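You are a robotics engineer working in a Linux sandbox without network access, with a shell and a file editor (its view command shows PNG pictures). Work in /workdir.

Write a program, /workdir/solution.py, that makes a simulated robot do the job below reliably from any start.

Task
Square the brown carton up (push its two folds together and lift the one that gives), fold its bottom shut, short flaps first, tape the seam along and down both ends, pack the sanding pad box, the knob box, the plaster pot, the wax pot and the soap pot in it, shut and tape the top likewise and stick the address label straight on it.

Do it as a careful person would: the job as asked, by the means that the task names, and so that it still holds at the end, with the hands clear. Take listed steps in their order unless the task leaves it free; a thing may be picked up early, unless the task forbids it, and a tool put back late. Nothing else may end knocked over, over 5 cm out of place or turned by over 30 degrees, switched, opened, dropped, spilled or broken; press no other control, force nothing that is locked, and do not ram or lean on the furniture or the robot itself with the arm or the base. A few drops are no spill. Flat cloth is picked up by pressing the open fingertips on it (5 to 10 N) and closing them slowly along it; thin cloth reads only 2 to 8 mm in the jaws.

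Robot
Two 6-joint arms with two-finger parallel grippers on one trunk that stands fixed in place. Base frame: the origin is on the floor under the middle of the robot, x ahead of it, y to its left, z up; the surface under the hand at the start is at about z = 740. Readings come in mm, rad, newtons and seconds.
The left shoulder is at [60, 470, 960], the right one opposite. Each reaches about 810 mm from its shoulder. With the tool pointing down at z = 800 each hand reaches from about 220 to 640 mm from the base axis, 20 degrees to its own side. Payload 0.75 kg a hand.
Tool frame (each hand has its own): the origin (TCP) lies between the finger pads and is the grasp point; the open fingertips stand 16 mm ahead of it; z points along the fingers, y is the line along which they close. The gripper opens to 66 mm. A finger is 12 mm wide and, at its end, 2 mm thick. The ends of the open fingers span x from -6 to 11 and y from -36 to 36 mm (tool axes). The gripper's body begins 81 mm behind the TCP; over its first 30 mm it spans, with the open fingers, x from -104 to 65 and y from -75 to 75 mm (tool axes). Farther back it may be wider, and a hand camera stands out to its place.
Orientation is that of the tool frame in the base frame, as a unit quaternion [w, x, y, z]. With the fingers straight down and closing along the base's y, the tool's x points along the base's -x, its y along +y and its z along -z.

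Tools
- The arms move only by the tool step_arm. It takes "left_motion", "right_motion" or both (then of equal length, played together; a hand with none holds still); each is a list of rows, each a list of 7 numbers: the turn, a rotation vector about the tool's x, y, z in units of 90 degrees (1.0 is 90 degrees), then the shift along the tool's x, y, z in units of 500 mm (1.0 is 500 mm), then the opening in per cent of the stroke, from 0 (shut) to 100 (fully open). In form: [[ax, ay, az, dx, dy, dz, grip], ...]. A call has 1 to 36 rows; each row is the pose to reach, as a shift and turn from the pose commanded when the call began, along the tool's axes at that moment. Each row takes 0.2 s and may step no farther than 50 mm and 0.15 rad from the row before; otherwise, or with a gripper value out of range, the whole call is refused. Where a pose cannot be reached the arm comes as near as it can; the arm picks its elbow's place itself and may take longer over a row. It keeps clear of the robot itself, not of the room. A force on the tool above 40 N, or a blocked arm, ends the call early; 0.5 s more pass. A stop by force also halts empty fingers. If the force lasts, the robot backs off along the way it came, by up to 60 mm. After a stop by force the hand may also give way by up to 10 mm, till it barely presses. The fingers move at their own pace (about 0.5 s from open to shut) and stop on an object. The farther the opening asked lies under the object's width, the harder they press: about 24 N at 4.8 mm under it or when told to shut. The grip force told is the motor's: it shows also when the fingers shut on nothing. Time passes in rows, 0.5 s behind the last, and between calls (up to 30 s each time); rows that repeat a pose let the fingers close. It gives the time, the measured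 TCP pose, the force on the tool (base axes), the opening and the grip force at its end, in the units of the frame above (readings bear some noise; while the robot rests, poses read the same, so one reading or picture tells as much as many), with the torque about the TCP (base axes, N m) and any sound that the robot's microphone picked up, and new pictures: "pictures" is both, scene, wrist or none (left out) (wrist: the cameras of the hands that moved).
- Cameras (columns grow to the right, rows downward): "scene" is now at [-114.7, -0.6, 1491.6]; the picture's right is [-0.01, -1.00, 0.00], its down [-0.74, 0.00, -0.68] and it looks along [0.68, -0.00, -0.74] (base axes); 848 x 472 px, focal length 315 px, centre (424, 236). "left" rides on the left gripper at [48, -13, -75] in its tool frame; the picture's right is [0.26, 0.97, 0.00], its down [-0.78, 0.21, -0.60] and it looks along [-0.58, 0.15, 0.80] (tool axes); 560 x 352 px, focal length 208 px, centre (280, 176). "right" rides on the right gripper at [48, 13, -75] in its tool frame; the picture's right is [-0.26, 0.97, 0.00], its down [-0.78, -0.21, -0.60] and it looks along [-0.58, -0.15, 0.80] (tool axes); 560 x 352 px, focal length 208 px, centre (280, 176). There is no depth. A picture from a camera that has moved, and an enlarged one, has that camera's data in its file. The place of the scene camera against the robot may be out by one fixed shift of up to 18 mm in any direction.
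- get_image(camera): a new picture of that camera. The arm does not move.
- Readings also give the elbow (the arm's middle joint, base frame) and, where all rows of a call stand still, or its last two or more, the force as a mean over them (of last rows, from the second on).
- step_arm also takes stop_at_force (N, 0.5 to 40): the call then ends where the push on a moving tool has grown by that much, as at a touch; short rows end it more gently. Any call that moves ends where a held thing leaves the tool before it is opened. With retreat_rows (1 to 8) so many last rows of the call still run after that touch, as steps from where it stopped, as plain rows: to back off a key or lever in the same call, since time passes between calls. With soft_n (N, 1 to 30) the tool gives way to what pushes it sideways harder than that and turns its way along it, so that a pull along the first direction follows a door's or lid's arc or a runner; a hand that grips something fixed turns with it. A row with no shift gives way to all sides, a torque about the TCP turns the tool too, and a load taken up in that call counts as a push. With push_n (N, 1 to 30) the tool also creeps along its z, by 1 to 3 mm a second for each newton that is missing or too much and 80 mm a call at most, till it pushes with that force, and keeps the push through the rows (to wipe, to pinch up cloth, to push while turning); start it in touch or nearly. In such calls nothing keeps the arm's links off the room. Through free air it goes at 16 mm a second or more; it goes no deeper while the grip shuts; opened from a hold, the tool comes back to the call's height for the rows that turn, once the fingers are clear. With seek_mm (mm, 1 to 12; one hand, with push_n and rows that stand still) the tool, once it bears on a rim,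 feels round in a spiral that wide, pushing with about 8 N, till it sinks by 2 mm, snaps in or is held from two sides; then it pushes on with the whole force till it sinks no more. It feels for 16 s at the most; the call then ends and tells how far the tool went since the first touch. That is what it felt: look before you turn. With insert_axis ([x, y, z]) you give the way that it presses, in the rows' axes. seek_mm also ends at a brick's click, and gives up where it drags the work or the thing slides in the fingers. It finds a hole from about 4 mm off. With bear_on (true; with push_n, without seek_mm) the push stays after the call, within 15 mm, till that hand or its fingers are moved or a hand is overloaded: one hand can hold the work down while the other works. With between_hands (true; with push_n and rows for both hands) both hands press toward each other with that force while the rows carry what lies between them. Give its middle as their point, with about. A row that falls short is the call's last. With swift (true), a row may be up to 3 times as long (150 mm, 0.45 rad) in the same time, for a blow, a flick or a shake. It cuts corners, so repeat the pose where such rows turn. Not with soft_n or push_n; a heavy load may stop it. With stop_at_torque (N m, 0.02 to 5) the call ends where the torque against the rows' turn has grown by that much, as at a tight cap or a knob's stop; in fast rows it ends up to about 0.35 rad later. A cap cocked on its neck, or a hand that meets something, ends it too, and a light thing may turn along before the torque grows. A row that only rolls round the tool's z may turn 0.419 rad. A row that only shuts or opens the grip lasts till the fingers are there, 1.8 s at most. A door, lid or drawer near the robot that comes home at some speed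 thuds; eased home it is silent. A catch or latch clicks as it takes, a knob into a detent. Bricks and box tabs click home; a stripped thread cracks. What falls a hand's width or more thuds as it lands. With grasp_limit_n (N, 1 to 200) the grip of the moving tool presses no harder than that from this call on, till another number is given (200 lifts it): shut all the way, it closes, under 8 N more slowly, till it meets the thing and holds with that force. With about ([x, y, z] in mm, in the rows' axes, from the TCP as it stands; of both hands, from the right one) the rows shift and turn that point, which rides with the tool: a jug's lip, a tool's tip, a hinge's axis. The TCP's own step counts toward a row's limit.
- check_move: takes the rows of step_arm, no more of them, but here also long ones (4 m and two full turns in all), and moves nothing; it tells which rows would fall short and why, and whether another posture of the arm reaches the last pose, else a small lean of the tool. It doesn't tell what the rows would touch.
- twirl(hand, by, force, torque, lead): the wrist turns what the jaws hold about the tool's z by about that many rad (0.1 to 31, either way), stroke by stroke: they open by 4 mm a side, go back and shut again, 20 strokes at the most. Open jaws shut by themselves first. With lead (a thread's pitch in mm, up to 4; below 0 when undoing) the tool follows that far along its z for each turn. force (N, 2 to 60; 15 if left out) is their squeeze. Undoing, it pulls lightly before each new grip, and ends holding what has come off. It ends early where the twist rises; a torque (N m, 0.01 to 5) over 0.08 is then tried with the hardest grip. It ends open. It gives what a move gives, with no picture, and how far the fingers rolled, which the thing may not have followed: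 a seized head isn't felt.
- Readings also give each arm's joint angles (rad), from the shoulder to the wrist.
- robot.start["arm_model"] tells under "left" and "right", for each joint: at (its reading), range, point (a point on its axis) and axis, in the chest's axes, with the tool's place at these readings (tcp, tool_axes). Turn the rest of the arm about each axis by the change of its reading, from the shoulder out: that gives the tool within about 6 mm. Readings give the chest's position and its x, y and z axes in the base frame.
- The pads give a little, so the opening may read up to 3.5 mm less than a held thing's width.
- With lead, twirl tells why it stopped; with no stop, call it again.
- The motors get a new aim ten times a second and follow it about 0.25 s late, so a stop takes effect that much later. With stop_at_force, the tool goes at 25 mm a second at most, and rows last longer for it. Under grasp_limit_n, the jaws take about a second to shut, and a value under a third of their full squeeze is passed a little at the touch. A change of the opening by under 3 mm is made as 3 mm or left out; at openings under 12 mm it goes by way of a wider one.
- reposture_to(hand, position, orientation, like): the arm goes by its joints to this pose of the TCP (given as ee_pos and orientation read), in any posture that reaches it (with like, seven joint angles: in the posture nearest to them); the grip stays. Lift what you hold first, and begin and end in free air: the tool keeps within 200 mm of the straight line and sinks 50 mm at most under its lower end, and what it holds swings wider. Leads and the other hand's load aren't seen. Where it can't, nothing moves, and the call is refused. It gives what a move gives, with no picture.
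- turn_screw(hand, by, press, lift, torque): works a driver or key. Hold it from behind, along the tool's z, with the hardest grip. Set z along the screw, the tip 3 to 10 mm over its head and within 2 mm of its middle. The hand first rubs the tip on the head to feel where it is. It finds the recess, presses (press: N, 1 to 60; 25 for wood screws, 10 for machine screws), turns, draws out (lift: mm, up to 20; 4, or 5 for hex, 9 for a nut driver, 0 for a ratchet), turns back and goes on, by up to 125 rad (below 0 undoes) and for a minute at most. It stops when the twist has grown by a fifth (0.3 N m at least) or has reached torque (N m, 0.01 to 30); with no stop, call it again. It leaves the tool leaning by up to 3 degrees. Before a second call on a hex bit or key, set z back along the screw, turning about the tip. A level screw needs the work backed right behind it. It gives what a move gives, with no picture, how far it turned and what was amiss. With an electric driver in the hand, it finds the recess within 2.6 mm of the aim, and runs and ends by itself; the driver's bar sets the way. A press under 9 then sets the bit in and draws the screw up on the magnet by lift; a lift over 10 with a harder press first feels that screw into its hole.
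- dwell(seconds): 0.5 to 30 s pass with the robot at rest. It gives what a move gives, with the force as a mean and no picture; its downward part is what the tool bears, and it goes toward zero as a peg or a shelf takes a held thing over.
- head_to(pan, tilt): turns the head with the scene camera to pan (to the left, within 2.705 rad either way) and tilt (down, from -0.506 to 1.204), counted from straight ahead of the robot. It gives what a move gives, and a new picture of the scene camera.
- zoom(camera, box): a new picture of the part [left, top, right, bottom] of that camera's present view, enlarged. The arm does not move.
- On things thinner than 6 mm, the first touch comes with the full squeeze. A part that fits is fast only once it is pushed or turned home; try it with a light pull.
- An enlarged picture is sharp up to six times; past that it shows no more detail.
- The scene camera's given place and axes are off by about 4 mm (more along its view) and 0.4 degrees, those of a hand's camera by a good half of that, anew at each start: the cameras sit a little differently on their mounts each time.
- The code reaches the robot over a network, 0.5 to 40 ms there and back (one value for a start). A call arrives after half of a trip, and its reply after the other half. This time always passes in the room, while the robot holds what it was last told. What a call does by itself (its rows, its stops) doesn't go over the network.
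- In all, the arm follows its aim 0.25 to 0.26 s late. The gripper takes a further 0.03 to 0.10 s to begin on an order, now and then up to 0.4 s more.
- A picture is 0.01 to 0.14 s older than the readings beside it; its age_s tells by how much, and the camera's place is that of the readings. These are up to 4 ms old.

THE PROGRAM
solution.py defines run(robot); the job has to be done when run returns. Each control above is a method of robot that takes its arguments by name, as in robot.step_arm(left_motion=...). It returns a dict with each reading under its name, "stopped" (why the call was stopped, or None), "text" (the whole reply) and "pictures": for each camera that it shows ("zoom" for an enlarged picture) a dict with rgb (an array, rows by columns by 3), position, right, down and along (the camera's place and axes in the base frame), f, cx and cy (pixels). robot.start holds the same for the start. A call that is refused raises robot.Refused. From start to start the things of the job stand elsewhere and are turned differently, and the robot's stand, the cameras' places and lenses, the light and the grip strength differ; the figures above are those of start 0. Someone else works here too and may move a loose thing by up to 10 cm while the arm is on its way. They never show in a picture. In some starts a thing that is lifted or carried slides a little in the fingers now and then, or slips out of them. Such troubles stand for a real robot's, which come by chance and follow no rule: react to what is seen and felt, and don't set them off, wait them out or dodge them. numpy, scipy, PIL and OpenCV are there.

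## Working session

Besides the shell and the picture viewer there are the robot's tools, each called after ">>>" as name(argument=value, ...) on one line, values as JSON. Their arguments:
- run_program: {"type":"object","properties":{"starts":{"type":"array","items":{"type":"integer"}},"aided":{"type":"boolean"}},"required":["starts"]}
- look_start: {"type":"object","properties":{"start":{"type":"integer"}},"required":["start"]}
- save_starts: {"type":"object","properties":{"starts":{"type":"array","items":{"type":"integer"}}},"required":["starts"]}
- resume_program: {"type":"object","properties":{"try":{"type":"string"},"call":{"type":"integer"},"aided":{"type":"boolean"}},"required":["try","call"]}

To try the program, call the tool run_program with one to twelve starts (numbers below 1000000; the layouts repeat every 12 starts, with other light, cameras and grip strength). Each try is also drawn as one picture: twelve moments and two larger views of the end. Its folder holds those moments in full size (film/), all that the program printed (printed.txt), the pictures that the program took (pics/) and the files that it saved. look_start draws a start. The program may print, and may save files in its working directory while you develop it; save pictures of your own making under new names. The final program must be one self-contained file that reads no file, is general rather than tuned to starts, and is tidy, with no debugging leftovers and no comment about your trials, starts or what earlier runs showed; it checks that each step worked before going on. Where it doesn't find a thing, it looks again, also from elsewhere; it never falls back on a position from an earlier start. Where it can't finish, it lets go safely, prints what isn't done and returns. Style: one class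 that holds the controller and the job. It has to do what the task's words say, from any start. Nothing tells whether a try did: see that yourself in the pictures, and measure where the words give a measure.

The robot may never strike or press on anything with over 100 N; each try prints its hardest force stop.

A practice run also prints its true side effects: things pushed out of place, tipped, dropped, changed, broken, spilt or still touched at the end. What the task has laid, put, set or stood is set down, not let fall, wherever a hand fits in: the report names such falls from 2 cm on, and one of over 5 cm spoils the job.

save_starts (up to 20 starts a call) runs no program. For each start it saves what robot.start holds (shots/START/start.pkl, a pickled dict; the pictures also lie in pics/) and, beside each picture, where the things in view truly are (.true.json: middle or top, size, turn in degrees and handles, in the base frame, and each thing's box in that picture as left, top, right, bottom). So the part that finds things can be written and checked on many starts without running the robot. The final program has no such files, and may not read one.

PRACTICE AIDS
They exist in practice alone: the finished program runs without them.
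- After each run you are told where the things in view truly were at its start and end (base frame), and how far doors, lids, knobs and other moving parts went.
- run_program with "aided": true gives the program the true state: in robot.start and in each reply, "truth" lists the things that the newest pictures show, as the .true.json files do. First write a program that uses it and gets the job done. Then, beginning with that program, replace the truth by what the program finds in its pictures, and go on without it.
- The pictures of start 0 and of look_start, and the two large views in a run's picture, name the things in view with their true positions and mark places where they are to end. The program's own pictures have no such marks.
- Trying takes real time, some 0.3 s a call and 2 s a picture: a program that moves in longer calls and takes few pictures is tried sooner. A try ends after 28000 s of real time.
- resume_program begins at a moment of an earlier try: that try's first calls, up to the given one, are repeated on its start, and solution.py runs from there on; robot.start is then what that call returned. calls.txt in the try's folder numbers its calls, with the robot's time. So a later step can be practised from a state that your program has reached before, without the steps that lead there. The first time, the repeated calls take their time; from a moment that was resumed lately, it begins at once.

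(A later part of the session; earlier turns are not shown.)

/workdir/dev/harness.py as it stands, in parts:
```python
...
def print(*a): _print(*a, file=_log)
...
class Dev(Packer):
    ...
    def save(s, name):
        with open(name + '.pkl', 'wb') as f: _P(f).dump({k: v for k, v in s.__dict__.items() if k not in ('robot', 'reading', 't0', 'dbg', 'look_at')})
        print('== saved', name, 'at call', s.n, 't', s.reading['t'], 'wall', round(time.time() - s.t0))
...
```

View /workdir/runs/075_start39/film.png

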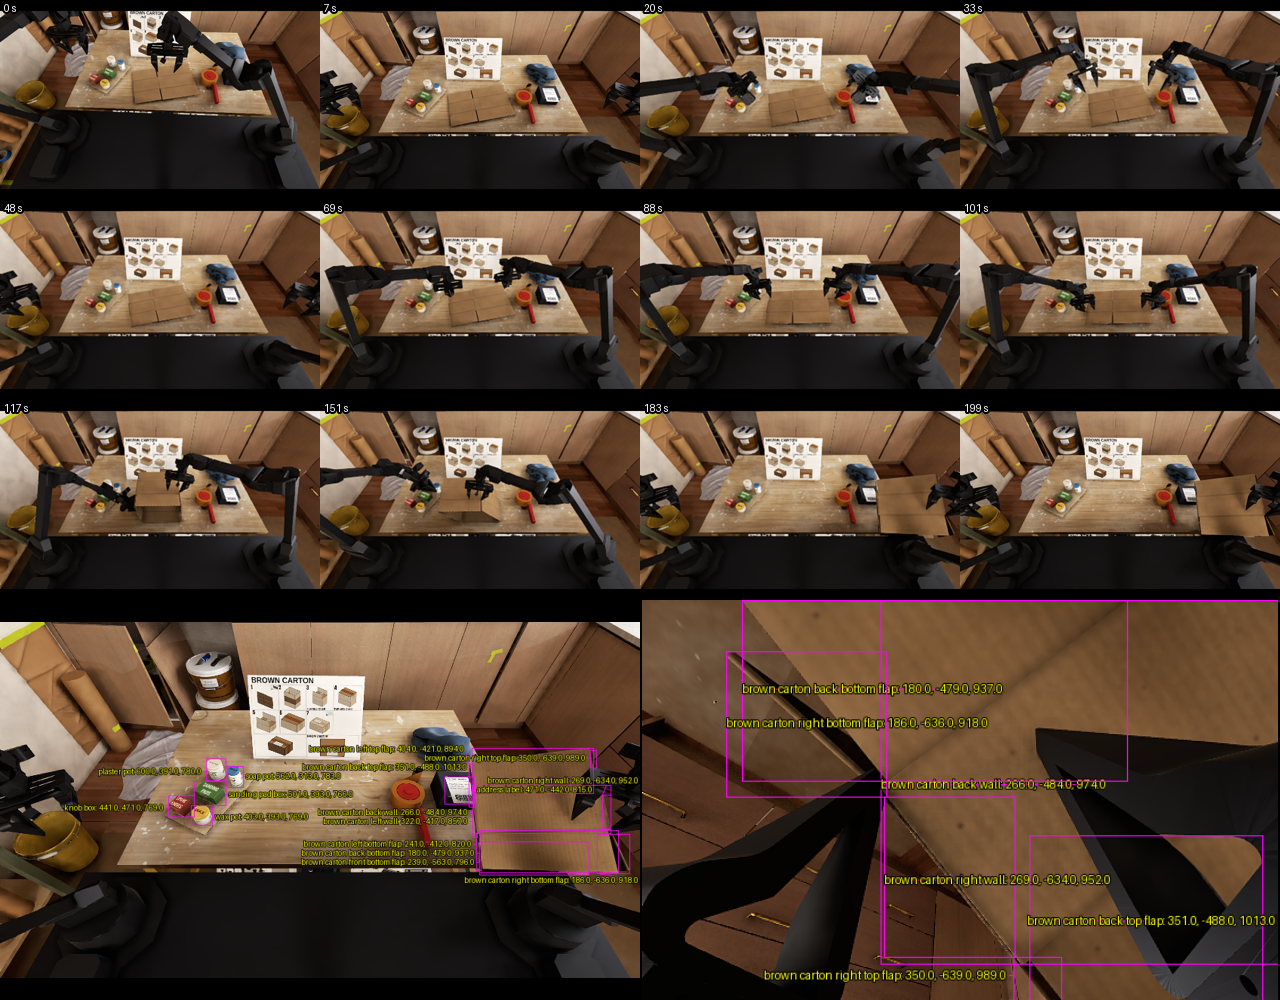

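```bash
cd /workdir && for s in 29 31 34 36 38 39 40 42 44; do echo -n "S$s: "; grep -E "fold_short_flaps" runs/073_start$s/log.txt | sed -n '3,8p;11,16p' | grep -oE " f[bt][0-9]+" | tr '\n' ' '; echo; done; grep -E "fold_short_flaps" runs/073_start40/log.txt | head -8 | cut -c1-200; for s in 35 49 40; do grep -E "fold_short_flaps" runs/075_start$s/log.txt | head -11 | grep -oE " fb[0-9]+" | tr '\n' ' '; echo; done; ls runs/075_start39/film runs/075_start39/pics | head -50
```

```text
S29:  fb60  fb61  fb34  fb34  fb32  fb32 
S31:  fb57  fb67  fb38  fb38  fb38  fb38 
S34:  fb60  fb66  fb37  fb37  fb37  fb37 
S36:  fb58  fb67  fb37  fb36  fb36  fb36 
S38:  fb58  fb66  fb37  fb37  fb37  fb37 
S39:  fb59  fb65  fb36  fb36  fb36  fb36 
S40:  fb57  fb66  fb36  fb35  fb35  fb35 
S42:  fb58  fb63  fb34  fb34  fb34  fb34 
S44:  fb61  fb68  fb38  fb38  fb38  fb38 
[119] fold_short_flaps:26 | l(-131,-69,247) e(1,-0,1)1d F(-0,-1,3) w66 | r(135,-69,243) e(3,-1,-3)1d F(13,3,1) w66 || (351,-106,876)-39/90 bb-1.4 fb-1.3 lw90
[122] fold_short_flaps:28 | l(-70,-64,193) e(3,0,-3)1d F(1,-4,16) w65 | r(69,-70,191) e(-5,-0,-4)3d F(-4,0,14) w65 || (354,-110,876)-38/90 bb-1.4 fb3.7 lb107 lw90 rb108
[124] fold_short_flaps:29 | r(60,-42,202) e(-9,2,1)3d F(-10,-5,15) w50 || (357,-107,876)-38/90 bb-1.4 fb57 lb107 lw90 rb98
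[126] fold_short_flaps:30 | l(-89,-48,200) e(19,8,-1)3d F(8,-6,3) w66 | r(63,-34,198) e(-28,28,1)6d F(-3,6,7) w39 || (362,-100,878)-39/90 bb-1.4 fb66 lb106 lw92 rb101
[129] fold_short_flaps:32 | r(98,-67,210) e(-1,1,1)0d F(12,6,0) w66 || (363,-97,877)-33/90 bb-1.3 fb36 lb103 lw88 rb83
[131] fold_short_flaps:33 | l(-134,-59,237) e(2,-0,-0)1d F(2,-6,-1) w66 | r(136,-60,241) e(-1,0,4)1d F(-13,-4,-2) w66 || (363,-96,876)-33/90 bb-1.3 fb35 lb89 lw88 rb83
[133] fold_short_flaps:34 | l(-140,-57,314) e(0,-0,-2)1d F(1,-1,-4) w66 | r(139,-55,319) e(-1,1,3)1d F(-1,-1,-2) w66 || (363,-96,876)-33/90 bb-1.3 fb35 lb89 lw88 rb83
[135] fold_short_flaps:35 | l(-206,-22,337) e(-0,-2,1)1d F(0,-6,1) w66 | r(159,-129,337) e(-0,-0,1)1d F(10,3,2) w66 || (363,-96,876)-33/90 bb-1.3 fb35 lb89 lw88 rb83
 fb4  fb57  fb67  fb67  fb67  fb37  fb36  fb36  fb36 
 fb4  fb59  fb65  fb65  fb65  fb36  fb35  fb35  fb35 
 fb3  fb57  fb64  fb64  fb64  fb35  fb35  fb34  fb34 
runs/075_start39/film:
00_0s.png
01_7s.png
02_20s.png
03_33s.png
04_48s.png
05_69s.png
06_88s.png
07_101s.png
08_117s.png
09_151s.png
10_183s.png
11_199s.png

runs/075_start39/pics:
000_left.json
000_left.png
000_right.json
000_right.png
000_scene.json
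000_scene.png
003_scene.json
003_scene.png
005_scene.json
005_scene.png
006_zoom.json
006_zoom.png
007_zoom.json
007_zoom.png
008_zoom.json
008_zoom.png
009_zoom.json
009_zoom.png
010_zoom.json
010_zoom.png
014_left.json
014_left.png
015_right.json
015_right.png
019_left.json
019_left.png
020_right.json
020_right.png
023_left.json
023_left.png
024_right.json
024_right.png
028_left.json
028_left.png
029_right.json
```

```bash
cd /workdir && python - <<'EOF'
from PIL import Image
d='runs/075_start39/'
ims=[Image.open(d+'film/08_117s.png').crop((300,130,560,330)).resize((780,600),Image.LANCZOS),Image.open(d+'film/09_151s.png').crop((280,130,540,330)).resize((780,600),Image.LANCZOS)]
print(Image.open(d+'film/08_117s.png').size)
o=Image.new('RGB',(1560,600)); o.paste(ims[0],(0,0)); o.paste(ims[1],(780,0)); o.save('tmp/m.jpg',quality=90)
EOF
ls runs/075_start39/pics | tail -22 | tr '\n' ' '; sed -n 56,84p runs/075_start39/calls.txt | tr '\n' ';'
```

```text
(640, 400)
053_zoom.json 053_zoom.png 062_zoom.json 062_zoom.png 069_zoom.json 069_zoom.png 102_zoom.json 102_zoom.png 105_left.json 105_left.png 108_zoom.json 108_zoom.png 114_zoom.json 114_zoom.png 115_zoom.json 115_zoom.png 116_zoom.json 116_zoom.png 118_zoom.json 118_zoom.png 122_left.json 122_left.png 56 92.1 s step_arm;57 92.1 s zoom;58 94.9 s step_arm;59 97.0 s step_arm;60 98.4 s step_arm;61 99.1 s step_arm;62 99.8 s step_arm;63 100.6 s step_arm;64 101.7 s step_arm;65 102.4 s step_arm;66 103.1 s step_arm;67 103.9 s step_arm;68 104.6 s step_arm;69 105.5 s step_arm;70 109.5 s step_arm;71 111.0 s step_arm;72 111.9 s step_arm;73 117.5 s step_arm;74 118.2 s step_arm;75 119.7 s step_arm;76 121.2 s step_arm;77 122.4 s step_arm;78 125.1 s step_arm;79 150.6 s dwell;80 155.0 s step_arm;81 156.5 s step_arm;82 160.2 s step_arm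;83 160.2 s zoom;84 167.1 s step_arm;
```

View /workdir/tmp/m.jpg

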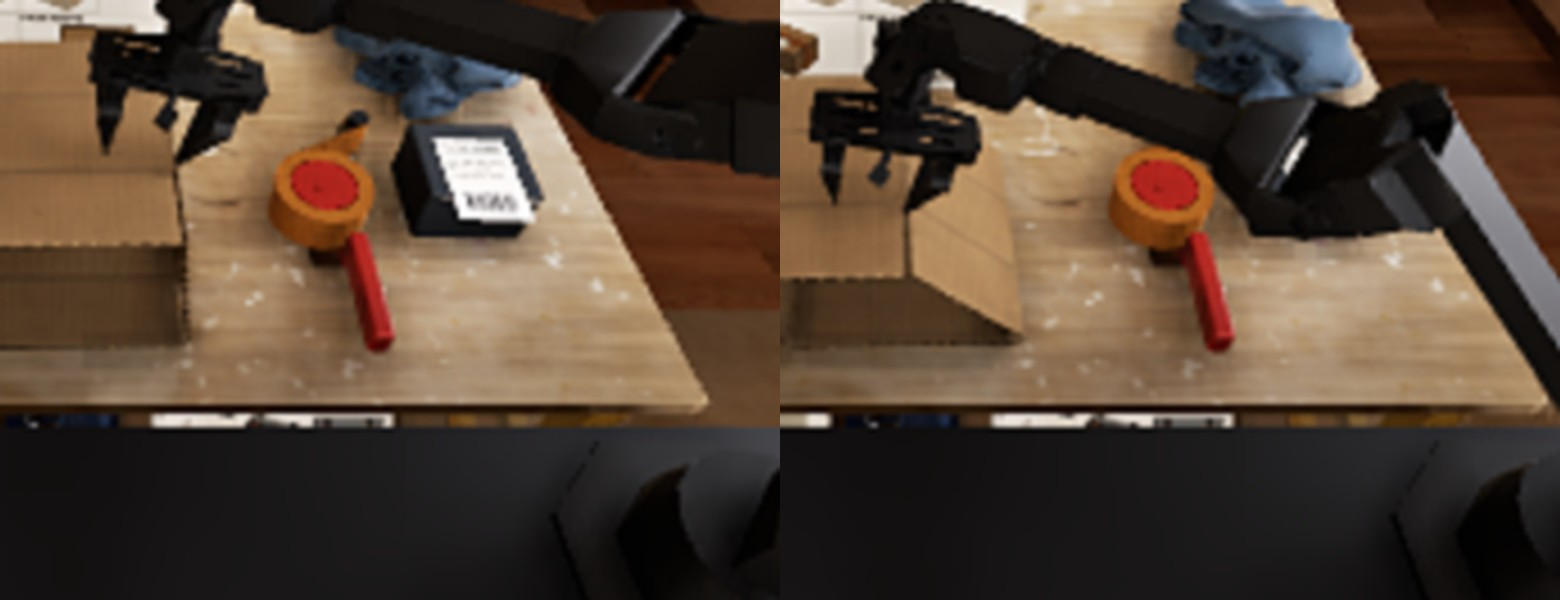

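```bash
cd /workdir && cat src/55_fold.py && diff tmp/src_072/55_fold.py src/55_fold.py
```

```text
    # ---------------------------------------------------------------- turning the carton over

    @staticmethod
    def pinch(centre, height, azimuth, roll=90, depth=28, grip=0.0, dips=(0, -25)):
        """Both hands on the ends of two short flaps, which reach to 131 mm from this middle of the carton."""
        R = turn(Z, azimuth) @ turn(X, -roll)
        return {hand: tip_at(vec(*centre, TABLE + height) + R @ vec(-SIDE[hand] * 121.75, depth - 131, 0),
                             R @ frame(heading(90, dip), x=-Z), grip) for hand, dip in zip(HANDS, dips)}

    def take_short_flaps(self, ways):
        self.move(**ways)
        if min(map(self.width, HANDS)) < 1:
            raise Trouble('the short flaps are not between the fingers')

    def roll_up(self):
        """Take the lying sleeve by its short bottom flaps, stand it bottom up and turn it to the work place."""
        self.see_sleeve()
        start, azimuth, lying, middle = self.carton.p[:2], azimuth_of(self.carton.R[:, 0]), vec(440, -10), vec(385, -15)
        approach = [self.pinch(start, height, azimuth, 0, depth, 80, (42, 42))
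                    for height, depth in ((230, -30), (135, -20), (88.5, 28))]
        rolling = [self.pinch(lying + f * (middle - lying), 88.5 * np.cos(f * np.pi / 2) + 135 * np.sin(f * np.pi / 2)
                              + 36 * np.sqrt(f * (1 - f)), -90, 90 * f, dips=(20, 20)) for f in np.linspace(0, 1, 7)]
        self.enter(**self.per_hand(approach + rolling), grip=80)
        self.move(**approach[1])
        self.settle(*HANDS, within=2.5)
        self.check_carton_unmoved()
        self.move(**approach[2], step=15)
        self.take_short_flaps(dict.fromkeys(HANDS, Way(grip=0.0)))
        self.move(**self.pinch(lying, 88.5, -90, 0, dips=(42, 42)), step=8, swing=2)
        self.carton = standing_at(*lying, -90)
        self.move(Way(grip=45.0), Way(grip=45.0))
        self.move(**self.pinch(lying, 88.5, -90, 0, grip=45.0, dips=(20, 20)))
        self.take_short_flaps(rolling[0])
        self.move(**self.per_hand(rolling[1:-1]), step=20, swing=5)
        self.move(**rolling[-1], step=8, swing=3)
        self.move(Way(grip=45.0), Way(grip=45.0))
        self.carton = standing_at(*middle + (5, 0), -89)
        self.move(**self.pinch(self.carton.p[:2], 135, -89, grip=45.0))
        self.carry_round(BOTTOM_UP)

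    def stand_up(self):
        if self.resemblance(BOTTOM_UP, OPEN) < 0.4:
            self.roll_up()
            if self.resemblance(BOTTOM_UP, OPEN) < 0.4:
                raise Trouble('the carton does not stand on its top flaps')

    def carry_round(self, base):
        """Shut the fingers on the upright short flaps and set the carton down at its work place."""
        start, goal, height = vec(*self.carton.p[:2], azimuth_of(self.carton.R[:, 0])), OPEN_PLACE[base], base + 52.5
        places = [*np.linspace(start, goal, 5), goal]
        path = [self.pinch(place[:2], height + up, place[2]) for place, up in zip(places, (12, 12, 12, 12, 12, -1))]
        self.take_short_flaps(self.pinch(start[:2], height, start[2]))
        self.move(**self.per_hand(path[:-1]), step=20, swing=5)
        self.carton = standing_at(*goal)
        self.move(**path[-1], step=5)
        self.move(Way(grip=60.0), Way(grip=60.0))
        self.move(**self.pinch(goal[:2], height, goal[2], depth=-50, grip=60.0), step=20)
        self.park()

    def lift_into_place(self, base):
        """Take the open carton by its short flaps and carry it to its work place."""
        above = [self.pinch(self.carton.p[:2], base + 52.5, azimuth_of(self.carton.R[:, 0]), depth=depth, grip=100.0)
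                 for depth in (-50, -18, 28)]
        self.enter(**self.per_hand(above), grip=100.0)
        self.move(**above[1])
        self.settle(*HANDS, within=2.5)
        self.check_carton_unmoved()
        self.move(**above[2], step=15)
        self.carry_round(base)

    @staticmethod
    def corners(carton, height, force=0.0, out=0.0, dip=34, top=-Z, askew=0.0):
        """The open fingers round two opposite upright edges of the carton; top is where the tools' x points."""
        diagonal = carton.R @ DIAGONAL
        return {hand: tip_at(carton.p + height * Z + SIDE[hand] * (120 + out) * diagonal,
                             carton.R @ frame(heading(48 + askew - 90 * SIDE[hand], dip), x=top), 100.0,
                             -SIDE[hand] * force * diagonal) for hand in HANDS}

    def slide_into_place(self, base):
        """Take two corners of the carton in the open fingers and slide it to its work place."""
        start, goal, height = self.carton, standing_at(*SHUT_PLACE), max(82, base + 40)
        stages = ((290, 62), (height, 50), (height, 12))
        for askew in range(0, -21, -4):   # no more than the wrists need
            approach = [self.corners(start, up, 0, out, askew=askew) for up, out in stages]
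            if all(ease(hand, path) > 0.02 for hand, path in self.per_hand(approach).items()):
                break
        leave = [self.corners(goal, up, 0, out) for up, out in ((height, 0), (height + 4, 45), (290, 62))]
        self.enter(**self.per_hand(approach + leave), grip=100.0)
        self.move(**self.per_hand(approach[:2]))
        self.move(**approach[2], step=15)
        self.settle(*HANDS, within=2.5)
        self.move(**self.per_hand([self.corners(start, height, force, askew=askew) for force in (0, 4)]), step=4)
        self.move(**self.corners(goal, height, 4), step=8, swing=3)
        self.carton = goal
        self.move(**self.per_hand(leave[:2]), step=12)
        self.move(**leave[2])
        self.park()

    def put_in_place(self, base, state=OPEN):
        """Look at the carton, and bring it to its work place unless it stands there."""
        place, leeway, bring = ((OPEN_PLACE[base], (12, 4), self.lift_into_place) if state is OPEN
                                else (SHUT_PLACE, (15, 3), self.slide_into_place))
        for slack in (1, 1, 1.5, 2):
            carton = self.see_carton(base, state)
            off = vec(np.linalg.norm(carton.p[:2] - place[:2]), abs(azimuth_of(carton.R[:, 0]) - place[2]))
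            if (off / slack < leeway).all():
                return carton
            bring(base)
        raise Trouble('the carton does not come to its work place')

    def roll_over(self):
        """Take two opposite corners of the carton in the open fingers and roll it over about that diagonal."""
        middle, low, high = standing_at(410, -15, 102 - azimuth_of(DIAGONAL)), 82, 106

        def corners(carton, height, f=0.0, force=6.0, out=0.0):
            return self.corners(Way(carton.p, carton.R @ turn(DIAGONAL, -180 * f)), height, force, out, 34 - 68 * f, Z)

        start = self.put_in_place(BOTTOM_UP, SHUT)
        approach = [corners(start, height, 0, 0, out) for height, out in ((290, 62), (high, 50), (high, 12))]
        rolling = [corners(start, high + 25)]
        rolling += [corners(middle, np.interp(f, [0, 0.2, 0.6, 1], [175, 218, 218, 115]), f)
                    for f in np.linspace(0, 1, 13)]
        leave = [corners(middle, height, 1, force, out) for height, force, out in (
            (low + 1, 6, 0), (low + 2, 0, 0), (low + 5, 0, 45), (200, 0, 65), (290, 0, 40))]
        self.enter(**self.per_hand(approach + rolling + leave), grip=100.0)
        self.move(**self.per_hand(approach[:2]))
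        self.move(**approach[2], step=15)
        self.settle(*HANDS, within=2.5)
        self.check_carton_unmoved()
        self.move(**self.per_hand([corners(start, high, 0, force) for force in (0, 3, 6)]), step=4)
        self.move(**self.per_hand(rolling), step=14)
        self.carton = Way(middle.p, middle.R @ turn(Z, 2 * azimuth_of(DIAGONAL)))
        self.move(**leave[0], step=6)
        self.move(**self.per_hand(leave[1:3]), step=12)
        self.move(**self.per_hand(leave[3:]))
        self.park()

    def taped_side_up(self):
        carton = self.see_carton(BOTTOM_UP, SHUT)
        view = self.look_at(carton.p + (BOTTOM_UP + WALL) * Z, (290, 290, 0))
        return self.tape_seen(view, carton, self.seam(BOTTOM_UP)).mean() > 0.6

    def turn_over(self):
        if self.taped_side_up():
            self.roll_over()
        if self.taped_side_up() or self.resemblance(UPRIGHT, OPEN) < 0.42:
            raise Trouble('the carton does not stand on its bottom')

    # ---------------------------------------------------------------- folding the flaps

    @staticmethod
    def fork(rim, hand, tip, roll, gap, dip=36, finger=-1, push=(0, 0, 0), splay=0, flap=-1):
        """The open fingers astride the near (-1) or far (1) long flap, pointing in from the hand's own end.

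        tip is where the inner (-1) or outer (1) finger ends: so far in from the end, in from the hinge of the
        long flap and above it; push is along the same axes. A roll lifts the outer finger over the inner one.
        """
        axes, sense = np.c_[SIDE[hand] * rim.R[:, 0], -flap * rim.R[:, 1], Z], SIDE[hand] * flap
        R = frame(heading(azimuth_of(axes[:, 0]) + SIDE[hand] * splay, dip), x=-Z) @ turn(Z, sense * roll)
        return tip_at(rim.p + axes @ (tip - vec(120, 85, 0)), R, gap / 0.66, axes @ push,
                      vec(2, sense * finger * gap / 2, 16))

    @staticmethod
    def on_flap(rim, flap, along, pointing, angle, radius, force=0.0):
        """The shut fingers on the outside of the near (-1) or far (1) long flap, so far from its hinge."""
        out, down = heading(-90 * flap, angle - 90), heading(-90 * flap, angle)
        return tip_at(rim.p + rim.R @ (vec(along, 85 * flap, 0) + radius * out - 5 * down),
                      rim.R @ frame(heading(*pointing), x=-Z), 0.0, force * rim.R @ down)

    def spread_long_flaps(self, rim):
        """Bend the long flaps outwards a little, so that the corners of the short ones pass between them."""
        path = [{hand: self.fork(rim, hand, (120, inside, up), 0, 36, 48, flap=SIDE[hand]) for hand in HANDS}
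                for inside, up in ((16, 135), (16, 68), (0, 68), (-20, 66), (0, 68), (12, 68), (12, 135))]
        self.enter(**self.per_hand(path), grip=55.0)
        self.check_carton_unmoved()
        self.move(**path[1], step=20)
        self.settle(*HANDS, within=2.5)
        self.move(**self.per_hand(path[2:4]), step=6)
        self.move(**self.per_hand(path[4:]), step=12)

    @staticmethod
    def rim_of(carton, base):
        """The middle between the hinges of the upper flaps."""
        return Way(carton.p + (base + WALL - 0.5) * Z, carton.R)

    def fold_short_flaps(self, base):
        """Fold the short flaps in, and bend the near long one over them so far that it keeps them down."""
        rim = self.rim_of(self.put_in_place(base), base)
        # The empty carton is held in place by a firm press; in the full one the short flaps must clear the goods.
        down, press = ((38, 47, -3), 14) if base else ((34, 47, 0), 8)

        def both(*arguments, **options):
            return {hand: self.fork(rim, hand, *arguments, **options) for hand in HANDS}

        def short(angle, radius, roll, force=0.0):
            c, s = np.cos(np.radians(angle)), np.sin(np.radians(angle))
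            return both((radius * s - 7 * c, 47, radius * c + 9 * s - 4), roll, 66, push=(force * c, 0, -force * s),
                        splay=np.interp(angle, [-15, 60], [8, 0]))

        shorts = [short(-8, 135, 5), short(-12, 62, 10), short(0, 62, 10), short(30, 58, 12, 3), short(60, 50, 18, 4),
                  short(85, 42, 25, 6), both(down, 30, 66, push=(0, 0, -press))]
        # The right outer finger rolls the long flap over the short ones; the left hand then creases it right down.
        over = [self.fork(rim, 'right', down, roll, gap, push=(0, 0, -press))
                for roll, gap in ((30, 66), (50, 66), (65, 66), (80, 66), (92, 66), (92, 44))]
        left_out = [self.fork(rim, 'left', *stage) for stage in (((20, 48, 4), 30, 66), ((-26, 52, 20), 25, 66))]
        right_out = [self.fork(rim, 'right', tip, 92, 66, push=(0, 0, -force))
                     for tip, force in (((22, 47, 1), 6), ((8, 47, 4), 3), ((-10, 47, 5), 0), ((-30, 47, 14), 0))]
        crease = [self.on_flap(rim, -1, along, (0, 45), *stage) for along, *stage in (
            (-146, 15, 80), (-68, 25, 66), (-68, 50, 58), (-68, 64, 55, 3), (-68, 71, 55, 3), (-68, 80, 55, 4),
            (-68, 90, 55, 8))]
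        self.spread_long_flaps(rim)
        self.move(**self.per_hand(shorts[:2]))
        self.settle(*HANDS, within=2.5)
        self.move(**self.per_hand(shorts[2:]), step=10)
        self.move(right=over, swing=4, ramp=True)
        self.move(left=left_out, step=8)
        self.move(left=crease[:3], step=15)
        self.settle('left', within=2.5)
        self.move(left=crease[3], step=5)
        self.move(crease[4:], right_out, step=4, ramp=True)
        self.move(right=self.fork(rim, 'right', (-28, 60, 125), 10, 66, splay=8), step=20)
        self.wait(5)
        self.move(left=crease[:0:-1], step=8)
        self.shift(vec(-30, 40, 80), vec(-30, -70, 20))
        self.park()
        self.see_carton(base, AJAR)
        if self.resemblance(base, AJAR, 12) < self.resemblance(base, OPEN, 12):
            raise Trouble('the short flaps are not down')

    def gap_seen(self, rim):
        """Whether the hole between the short flaps shows on either side of the seam."""
        view = self.look_at(rim.p, (290, 290, 0))
        points = np.array([list(product(alongs, (-26, -20, -14, 14, 20, 26), [3]))
                           for alongs in ((16, 22, 28), (50, 60, 70))]) @ rim.R.T + rim.p
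        middle, beside = np.log(sample(cv2.blur(view.rgb[..., 0], (3, 3)), project(view, points)) + 20.0)
        return (np.abs(middle - np.median(beside)) > 0.24).mean() > 0.25

    def shut_long_flaps(self, base):
        """Hold the near flap down, push the far one after it, and keep both down with the left hand."""
        rim = self.rim_of(self.put_in_place(base, AJAR), base)
        near = [self.on_flap(rim, -1, -24, (120, 45), angle, 62, force)
                for angle, force in ((-3, 0), (25, 0), (45, 2), (60, 4), (75, 6), (90, 9))]
        far = [self.on_flap(rim, 1, -58, (-38, 57), *stage) for stage in (
            (-16, 64, 0), (-3, 64, 0), (10, 62, 4), (25, 58, 5), (40, 52, 5), (55, 48, 5), (70, 50, 6), (90, 55, 9))]
        astride = [self.fork(rim, 'left', (62, 59, up), roll, gap, dip, 1, (0, 0, -force), 4, 1)
                   for up, roll, gap, dip, force in ((3, -12, 0, 60, 9), (3, -12, 52, 56, 9), (4, 0, 52, 42, 12),
                                                     (1, 0, 52, 42, 13))]
        above = [way._replace(p=way.p + 70 * Z) for way in (far[0], near[0])]
        self.enter(above[:1] + far + astride, above[1:] + near, grip=0.0)
        self.move(far[0], near[0], step=20)
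        self.settle(*HANDS, within=2.5)
        self.check_carton_unmoved()
        self.move(far[1], near[1:], step=6)
        self.move(left=far[2:5], step=4)
        self.move(left=far[5:], step=4)
        self.move(left=astride[0], swing=5)
        self.move(left=astride[1], step=4, ramp=True)
        self.move(astride[2:], Way(push=-4 * Z), swing=4)
        self.move(right=Way(self.arms['right'].way.p + rim.R @ vec(15, -50, 70), push=0 * Z), step=15)
        self.shift(right=vec(-20, -100, 50))
        self.park('right')
        rim = self.rim_of(self.see_carton(base, SHUT, None, 45), base)
        along, aside, up = (self.point('left') - rim.p) @ rim.R
        if abs(along + 58) > 20 or abs(aside) > 20 or not -3 < up < 13 or self.gap_seen(rim):
            raise Trouble('the long flaps are not shut')
31c31
<         self.carton = Way(vec(*lying, TABLE), turn(Z, -90))
---
>         self.carton = standing_at(*lying, -90)
38c38
<         self.carton = Way(vec(*middle, TABLE) + 5 * X, turn(Z, -89))
---
>         self.carton = standing_at(*middle + (5, 0), -89)
50,55c50,55
<         start, azimuth, goal, height = self.carton.p[:2], azimuth_of(self.carton.R[:, 0]), WORK_PLACE[base], base + 52.5
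<         path = [self.pinch(start + f * (goal - start), height + up, azimuth + f * (WORK_AZIMUTH - azimuth))
<                 for f, up in ((0, 0), (0, 12), (0.25, 12), (0.5, 12), (0.75, 12), (1, 12), (1, -1))]
<         self.take_short_flaps(path[0])
<         self.move(**self.per_hand(path[1:-1]), step=20, swing=5)
<         self.carton = Way(vec(*goal, TABLE), turn(Z, WORK_AZIMUTH))
---
>         start, goal, height = vec(*self.carton.p[:2], azimuth_of(self.carton.R[:, 0])), OPEN_PLACE[base], base + 52.5
>         places = [*np.linspace(start, goal, 5), goal]
>         path = [self.pinch(place[:2], height + up, place[2]) for place, up in zip(places, (12, 12, 12, 12, 12, -1))]
>         self.take_short_flaps(self.pinch(start[:2], height, start[2]))
>         self.move(**self.per_hand(path[:-1]), step=20, swing=5)
>         self.carton = standing_at(*goal)
58c58
<         self.move(**self.pinch(goal, height, WORK_AZIMUTH, depth=-50, grip=60.0), step=20)
---
>         self.move(**self.pinch(goal[:2], height, goal[2], depth=-50, grip=60.0), step=20)
73c73
<     def corners(carton, height, force=0.0, out=0.0, dip=34, top=-Z):
---
>     def corners(carton, height, force=0.0, out=0.0, dip=34, top=-Z, askew=0.0):
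77c77
<                              carton.R @ frame(heading(48 - 90 * SIDE[hand], dip), x=top), 100.0,
---
>                              carton.R @ frame(heading(48 + askew - 90 * SIDE[hand], dip), x=top), 100.0,
82,84c82,87
<         start, goal = self.carton, Way(vec(*WORK_PLACE[base], TABLE), turn(Z, WORK_AZIMUTH))
<         height = max(82, base + 40)
<         approach = [self.corners(start, up, 0, out) for up, out in ((290, 62), (height, 50), (height, 12))]
---
>         start, goal, height = self.carton, standing_at(*SHUT_PLACE), max(82, base + 40)
>         stages = ((290, 62), (height, 50), (height, 12))
>         for askew in range(0, -21, -4):   # no more than the wrists need
>             approach = [self.corners(start, up, 0, out, askew=askew) for up, out in stages]
>             if all(ease(hand, path) > 0.02 for hand, path in self.per_hand(approach).items()):
>                 break
90c93
<         self.move(**self.per_hand([self.corners(start, height, force) for force in (0, 4)]), step=4)
---
>         self.move(**self.per_hand([self.corners(start, height, force, askew=askew) for force in (0, 4)]), step=4)
99,100c102,104
<         leeway, bring = (12, self.lift_into_place) if state is OPEN else (24, self.slide_into_place)
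<         for _ in range(3):
---
>         place, leeway, bring = ((OPEN_PLACE[base], (12, 4), self.lift_into_place) if state is OPEN
>                                 else (SHUT_PLACE, (15, 3), self.slide_into_place))
>         for slack in (1, 1, 1.5, 2):
102,103c106,107
<             off, askew = carton.p[:2] - WORK_PLACE[base], azimuth_of(carton.R[:, 0]) - WORK_AZIMUTH
<             if np.linalg.norm(off) < leeway and abs(askew) < leeway / 3:
---
>             off = vec(np.linalg.norm(carton.p[:2] - place[:2]), abs(azimuth_of(carton.R[:, 0]) - place[2]))
>             if (off / slack < leeway).all():
110c114
<         middle, low, high = Way(vec(410, -15, TABLE), turn(Z, 102 - azimuth_of(DIAGONAL))), 82, 106
---
>         middle, low, high = standing_at(410, -15, 102 - azimuth_of(DIAGONAL)), 82, 106
159a164,170
>     @staticmethod
>     def on_flap(rim, flap, along, pointing, angle, radius, force=0.0):
>         """The shut fingers on the outside of the near (-1) or far (1) long flap, so far from its hinge."""
>         out, down = heading(-90 * flap, angle - 90), heading(-90 * flap, angle)
>         return tip_at(rim.p + rim.R @ (vec(along, 85 * flap, 0) + radius * out - 5 * down),
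>                       rim.R @ frame(heading(*pointing), x=-Z), 0.0, force * rim.R @ down)
> 
192,194c203,211
<         near_long = [self.fork(rim, 'right', down, roll, gap, push=(0, 0, -press))
<                      for roll, gap in ((30, 66), (50, 66), (65, 66), (80, 66), (92, 66), (92, 42))]
<         leave = [both(tip, roll, 66) for tip, roll in (((32, 52, 10), 25), ((-25, 56, 42), 20), ((-35, 60, 125), 10))]
---
>         # The right outer finger rolls the long flap over the short ones; the left hand then creases it right down.
>         over = [self.fork(rim, 'right', down, roll, gap, push=(0, 0, -press))
>                 for roll, gap in ((30, 66), (50, 66), (65, 66), (80, 66), (92, 66), (92, 44))]
>         left_out = [self.fork(rim, 'left', *stage) for stage in (((20, 48, 4), 30, 66), ((-26, 52, 20), 25, 66))]
>         right_out = [self.fork(rim, 'right', tip, 92, 66, push=(0, 0, -force))
>                      for tip, force in (((22, 47, 1), 6), ((8, 47, 4), 3), ((-10, 47, 5), 0), ((-30, 47, 14), 0))]
>         crease = [self.on_flap(rim, -1, along, (0, 45), *stage) for along, *stage in (
>             (-146, 15, 80), (-68, 25, 66), (-68, 50, 58), (-68, 64, 55, 3), (-68, 71, 55, 3), (-68, 80, 55, 4),
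>             (-68, 90, 55, 8))]
199,204c216,225
<         self.move(right=near_long, swing=4, ramp=True)
<         self.wait(15)
<         self.move(right=near_long[::-1], swing=5, ramp=True)
<         self.move(**self.per_hand(leave[:2]), step=10)
<         self.move(**leave[2], step=20)
<         self.shift(vec(-30, 70, 20), vec(-30, -70, 20))
---
>         self.move(right=over, swing=4, ramp=True)
>         self.move(left=left_out, step=8)
>         self.move(left=crease[:3], step=15)
>         self.settle('left', within=2.5)
>         self.move(left=crease[3], step=5)
>         self.move(crease[4:], right_out, step=4, ramp=True)
>         self.move(right=self.fork(rim, 'right', (-28, 60, 125), 10, 66, splay=8), step=20)
>         self.wait(5)
>         self.move(left=crease[:0:-1], step=8)
>         self.shift(vec(-30, 40, 80), vec(-30, -70, 20))
221,229c242,244
< 
<         def push(hand, along, pointing, angle, radius, force):
<             out, down = heading(-90 * SIDE[hand], angle - 90), heading(-90 * SIDE[hand], angle)
<             return tip_at(rim.p + rim.R @ (vec(along, 85 * SIDE[hand], 0) + radius * out - 5 * down),
<                           rim.R @ frame(pointing, x=-Z), 0.0, force * rim.R @ down)
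< 
<         near = [push('right', -24, heading(120, 45), angle, 62, force)
<                 for angle, force in ((-3, 0), (25, 0), (45, 3), (60, 5), (75, 6), (90, 9))]
<         far = [push('left', -58, heading(-38, 57), *stage) for stage in (
---
>         near = [self.on_flap(rim, -1, -24, (120, 45), angle, 62, force)
>                 for angle, force in ((-3, 0), (25, 0), (45, 2), (60, 4), (75, 6), (90, 9))]
>         far = [self.on_flap(rim, 1, -58, (-38, 57), *stage) for stage in (
```

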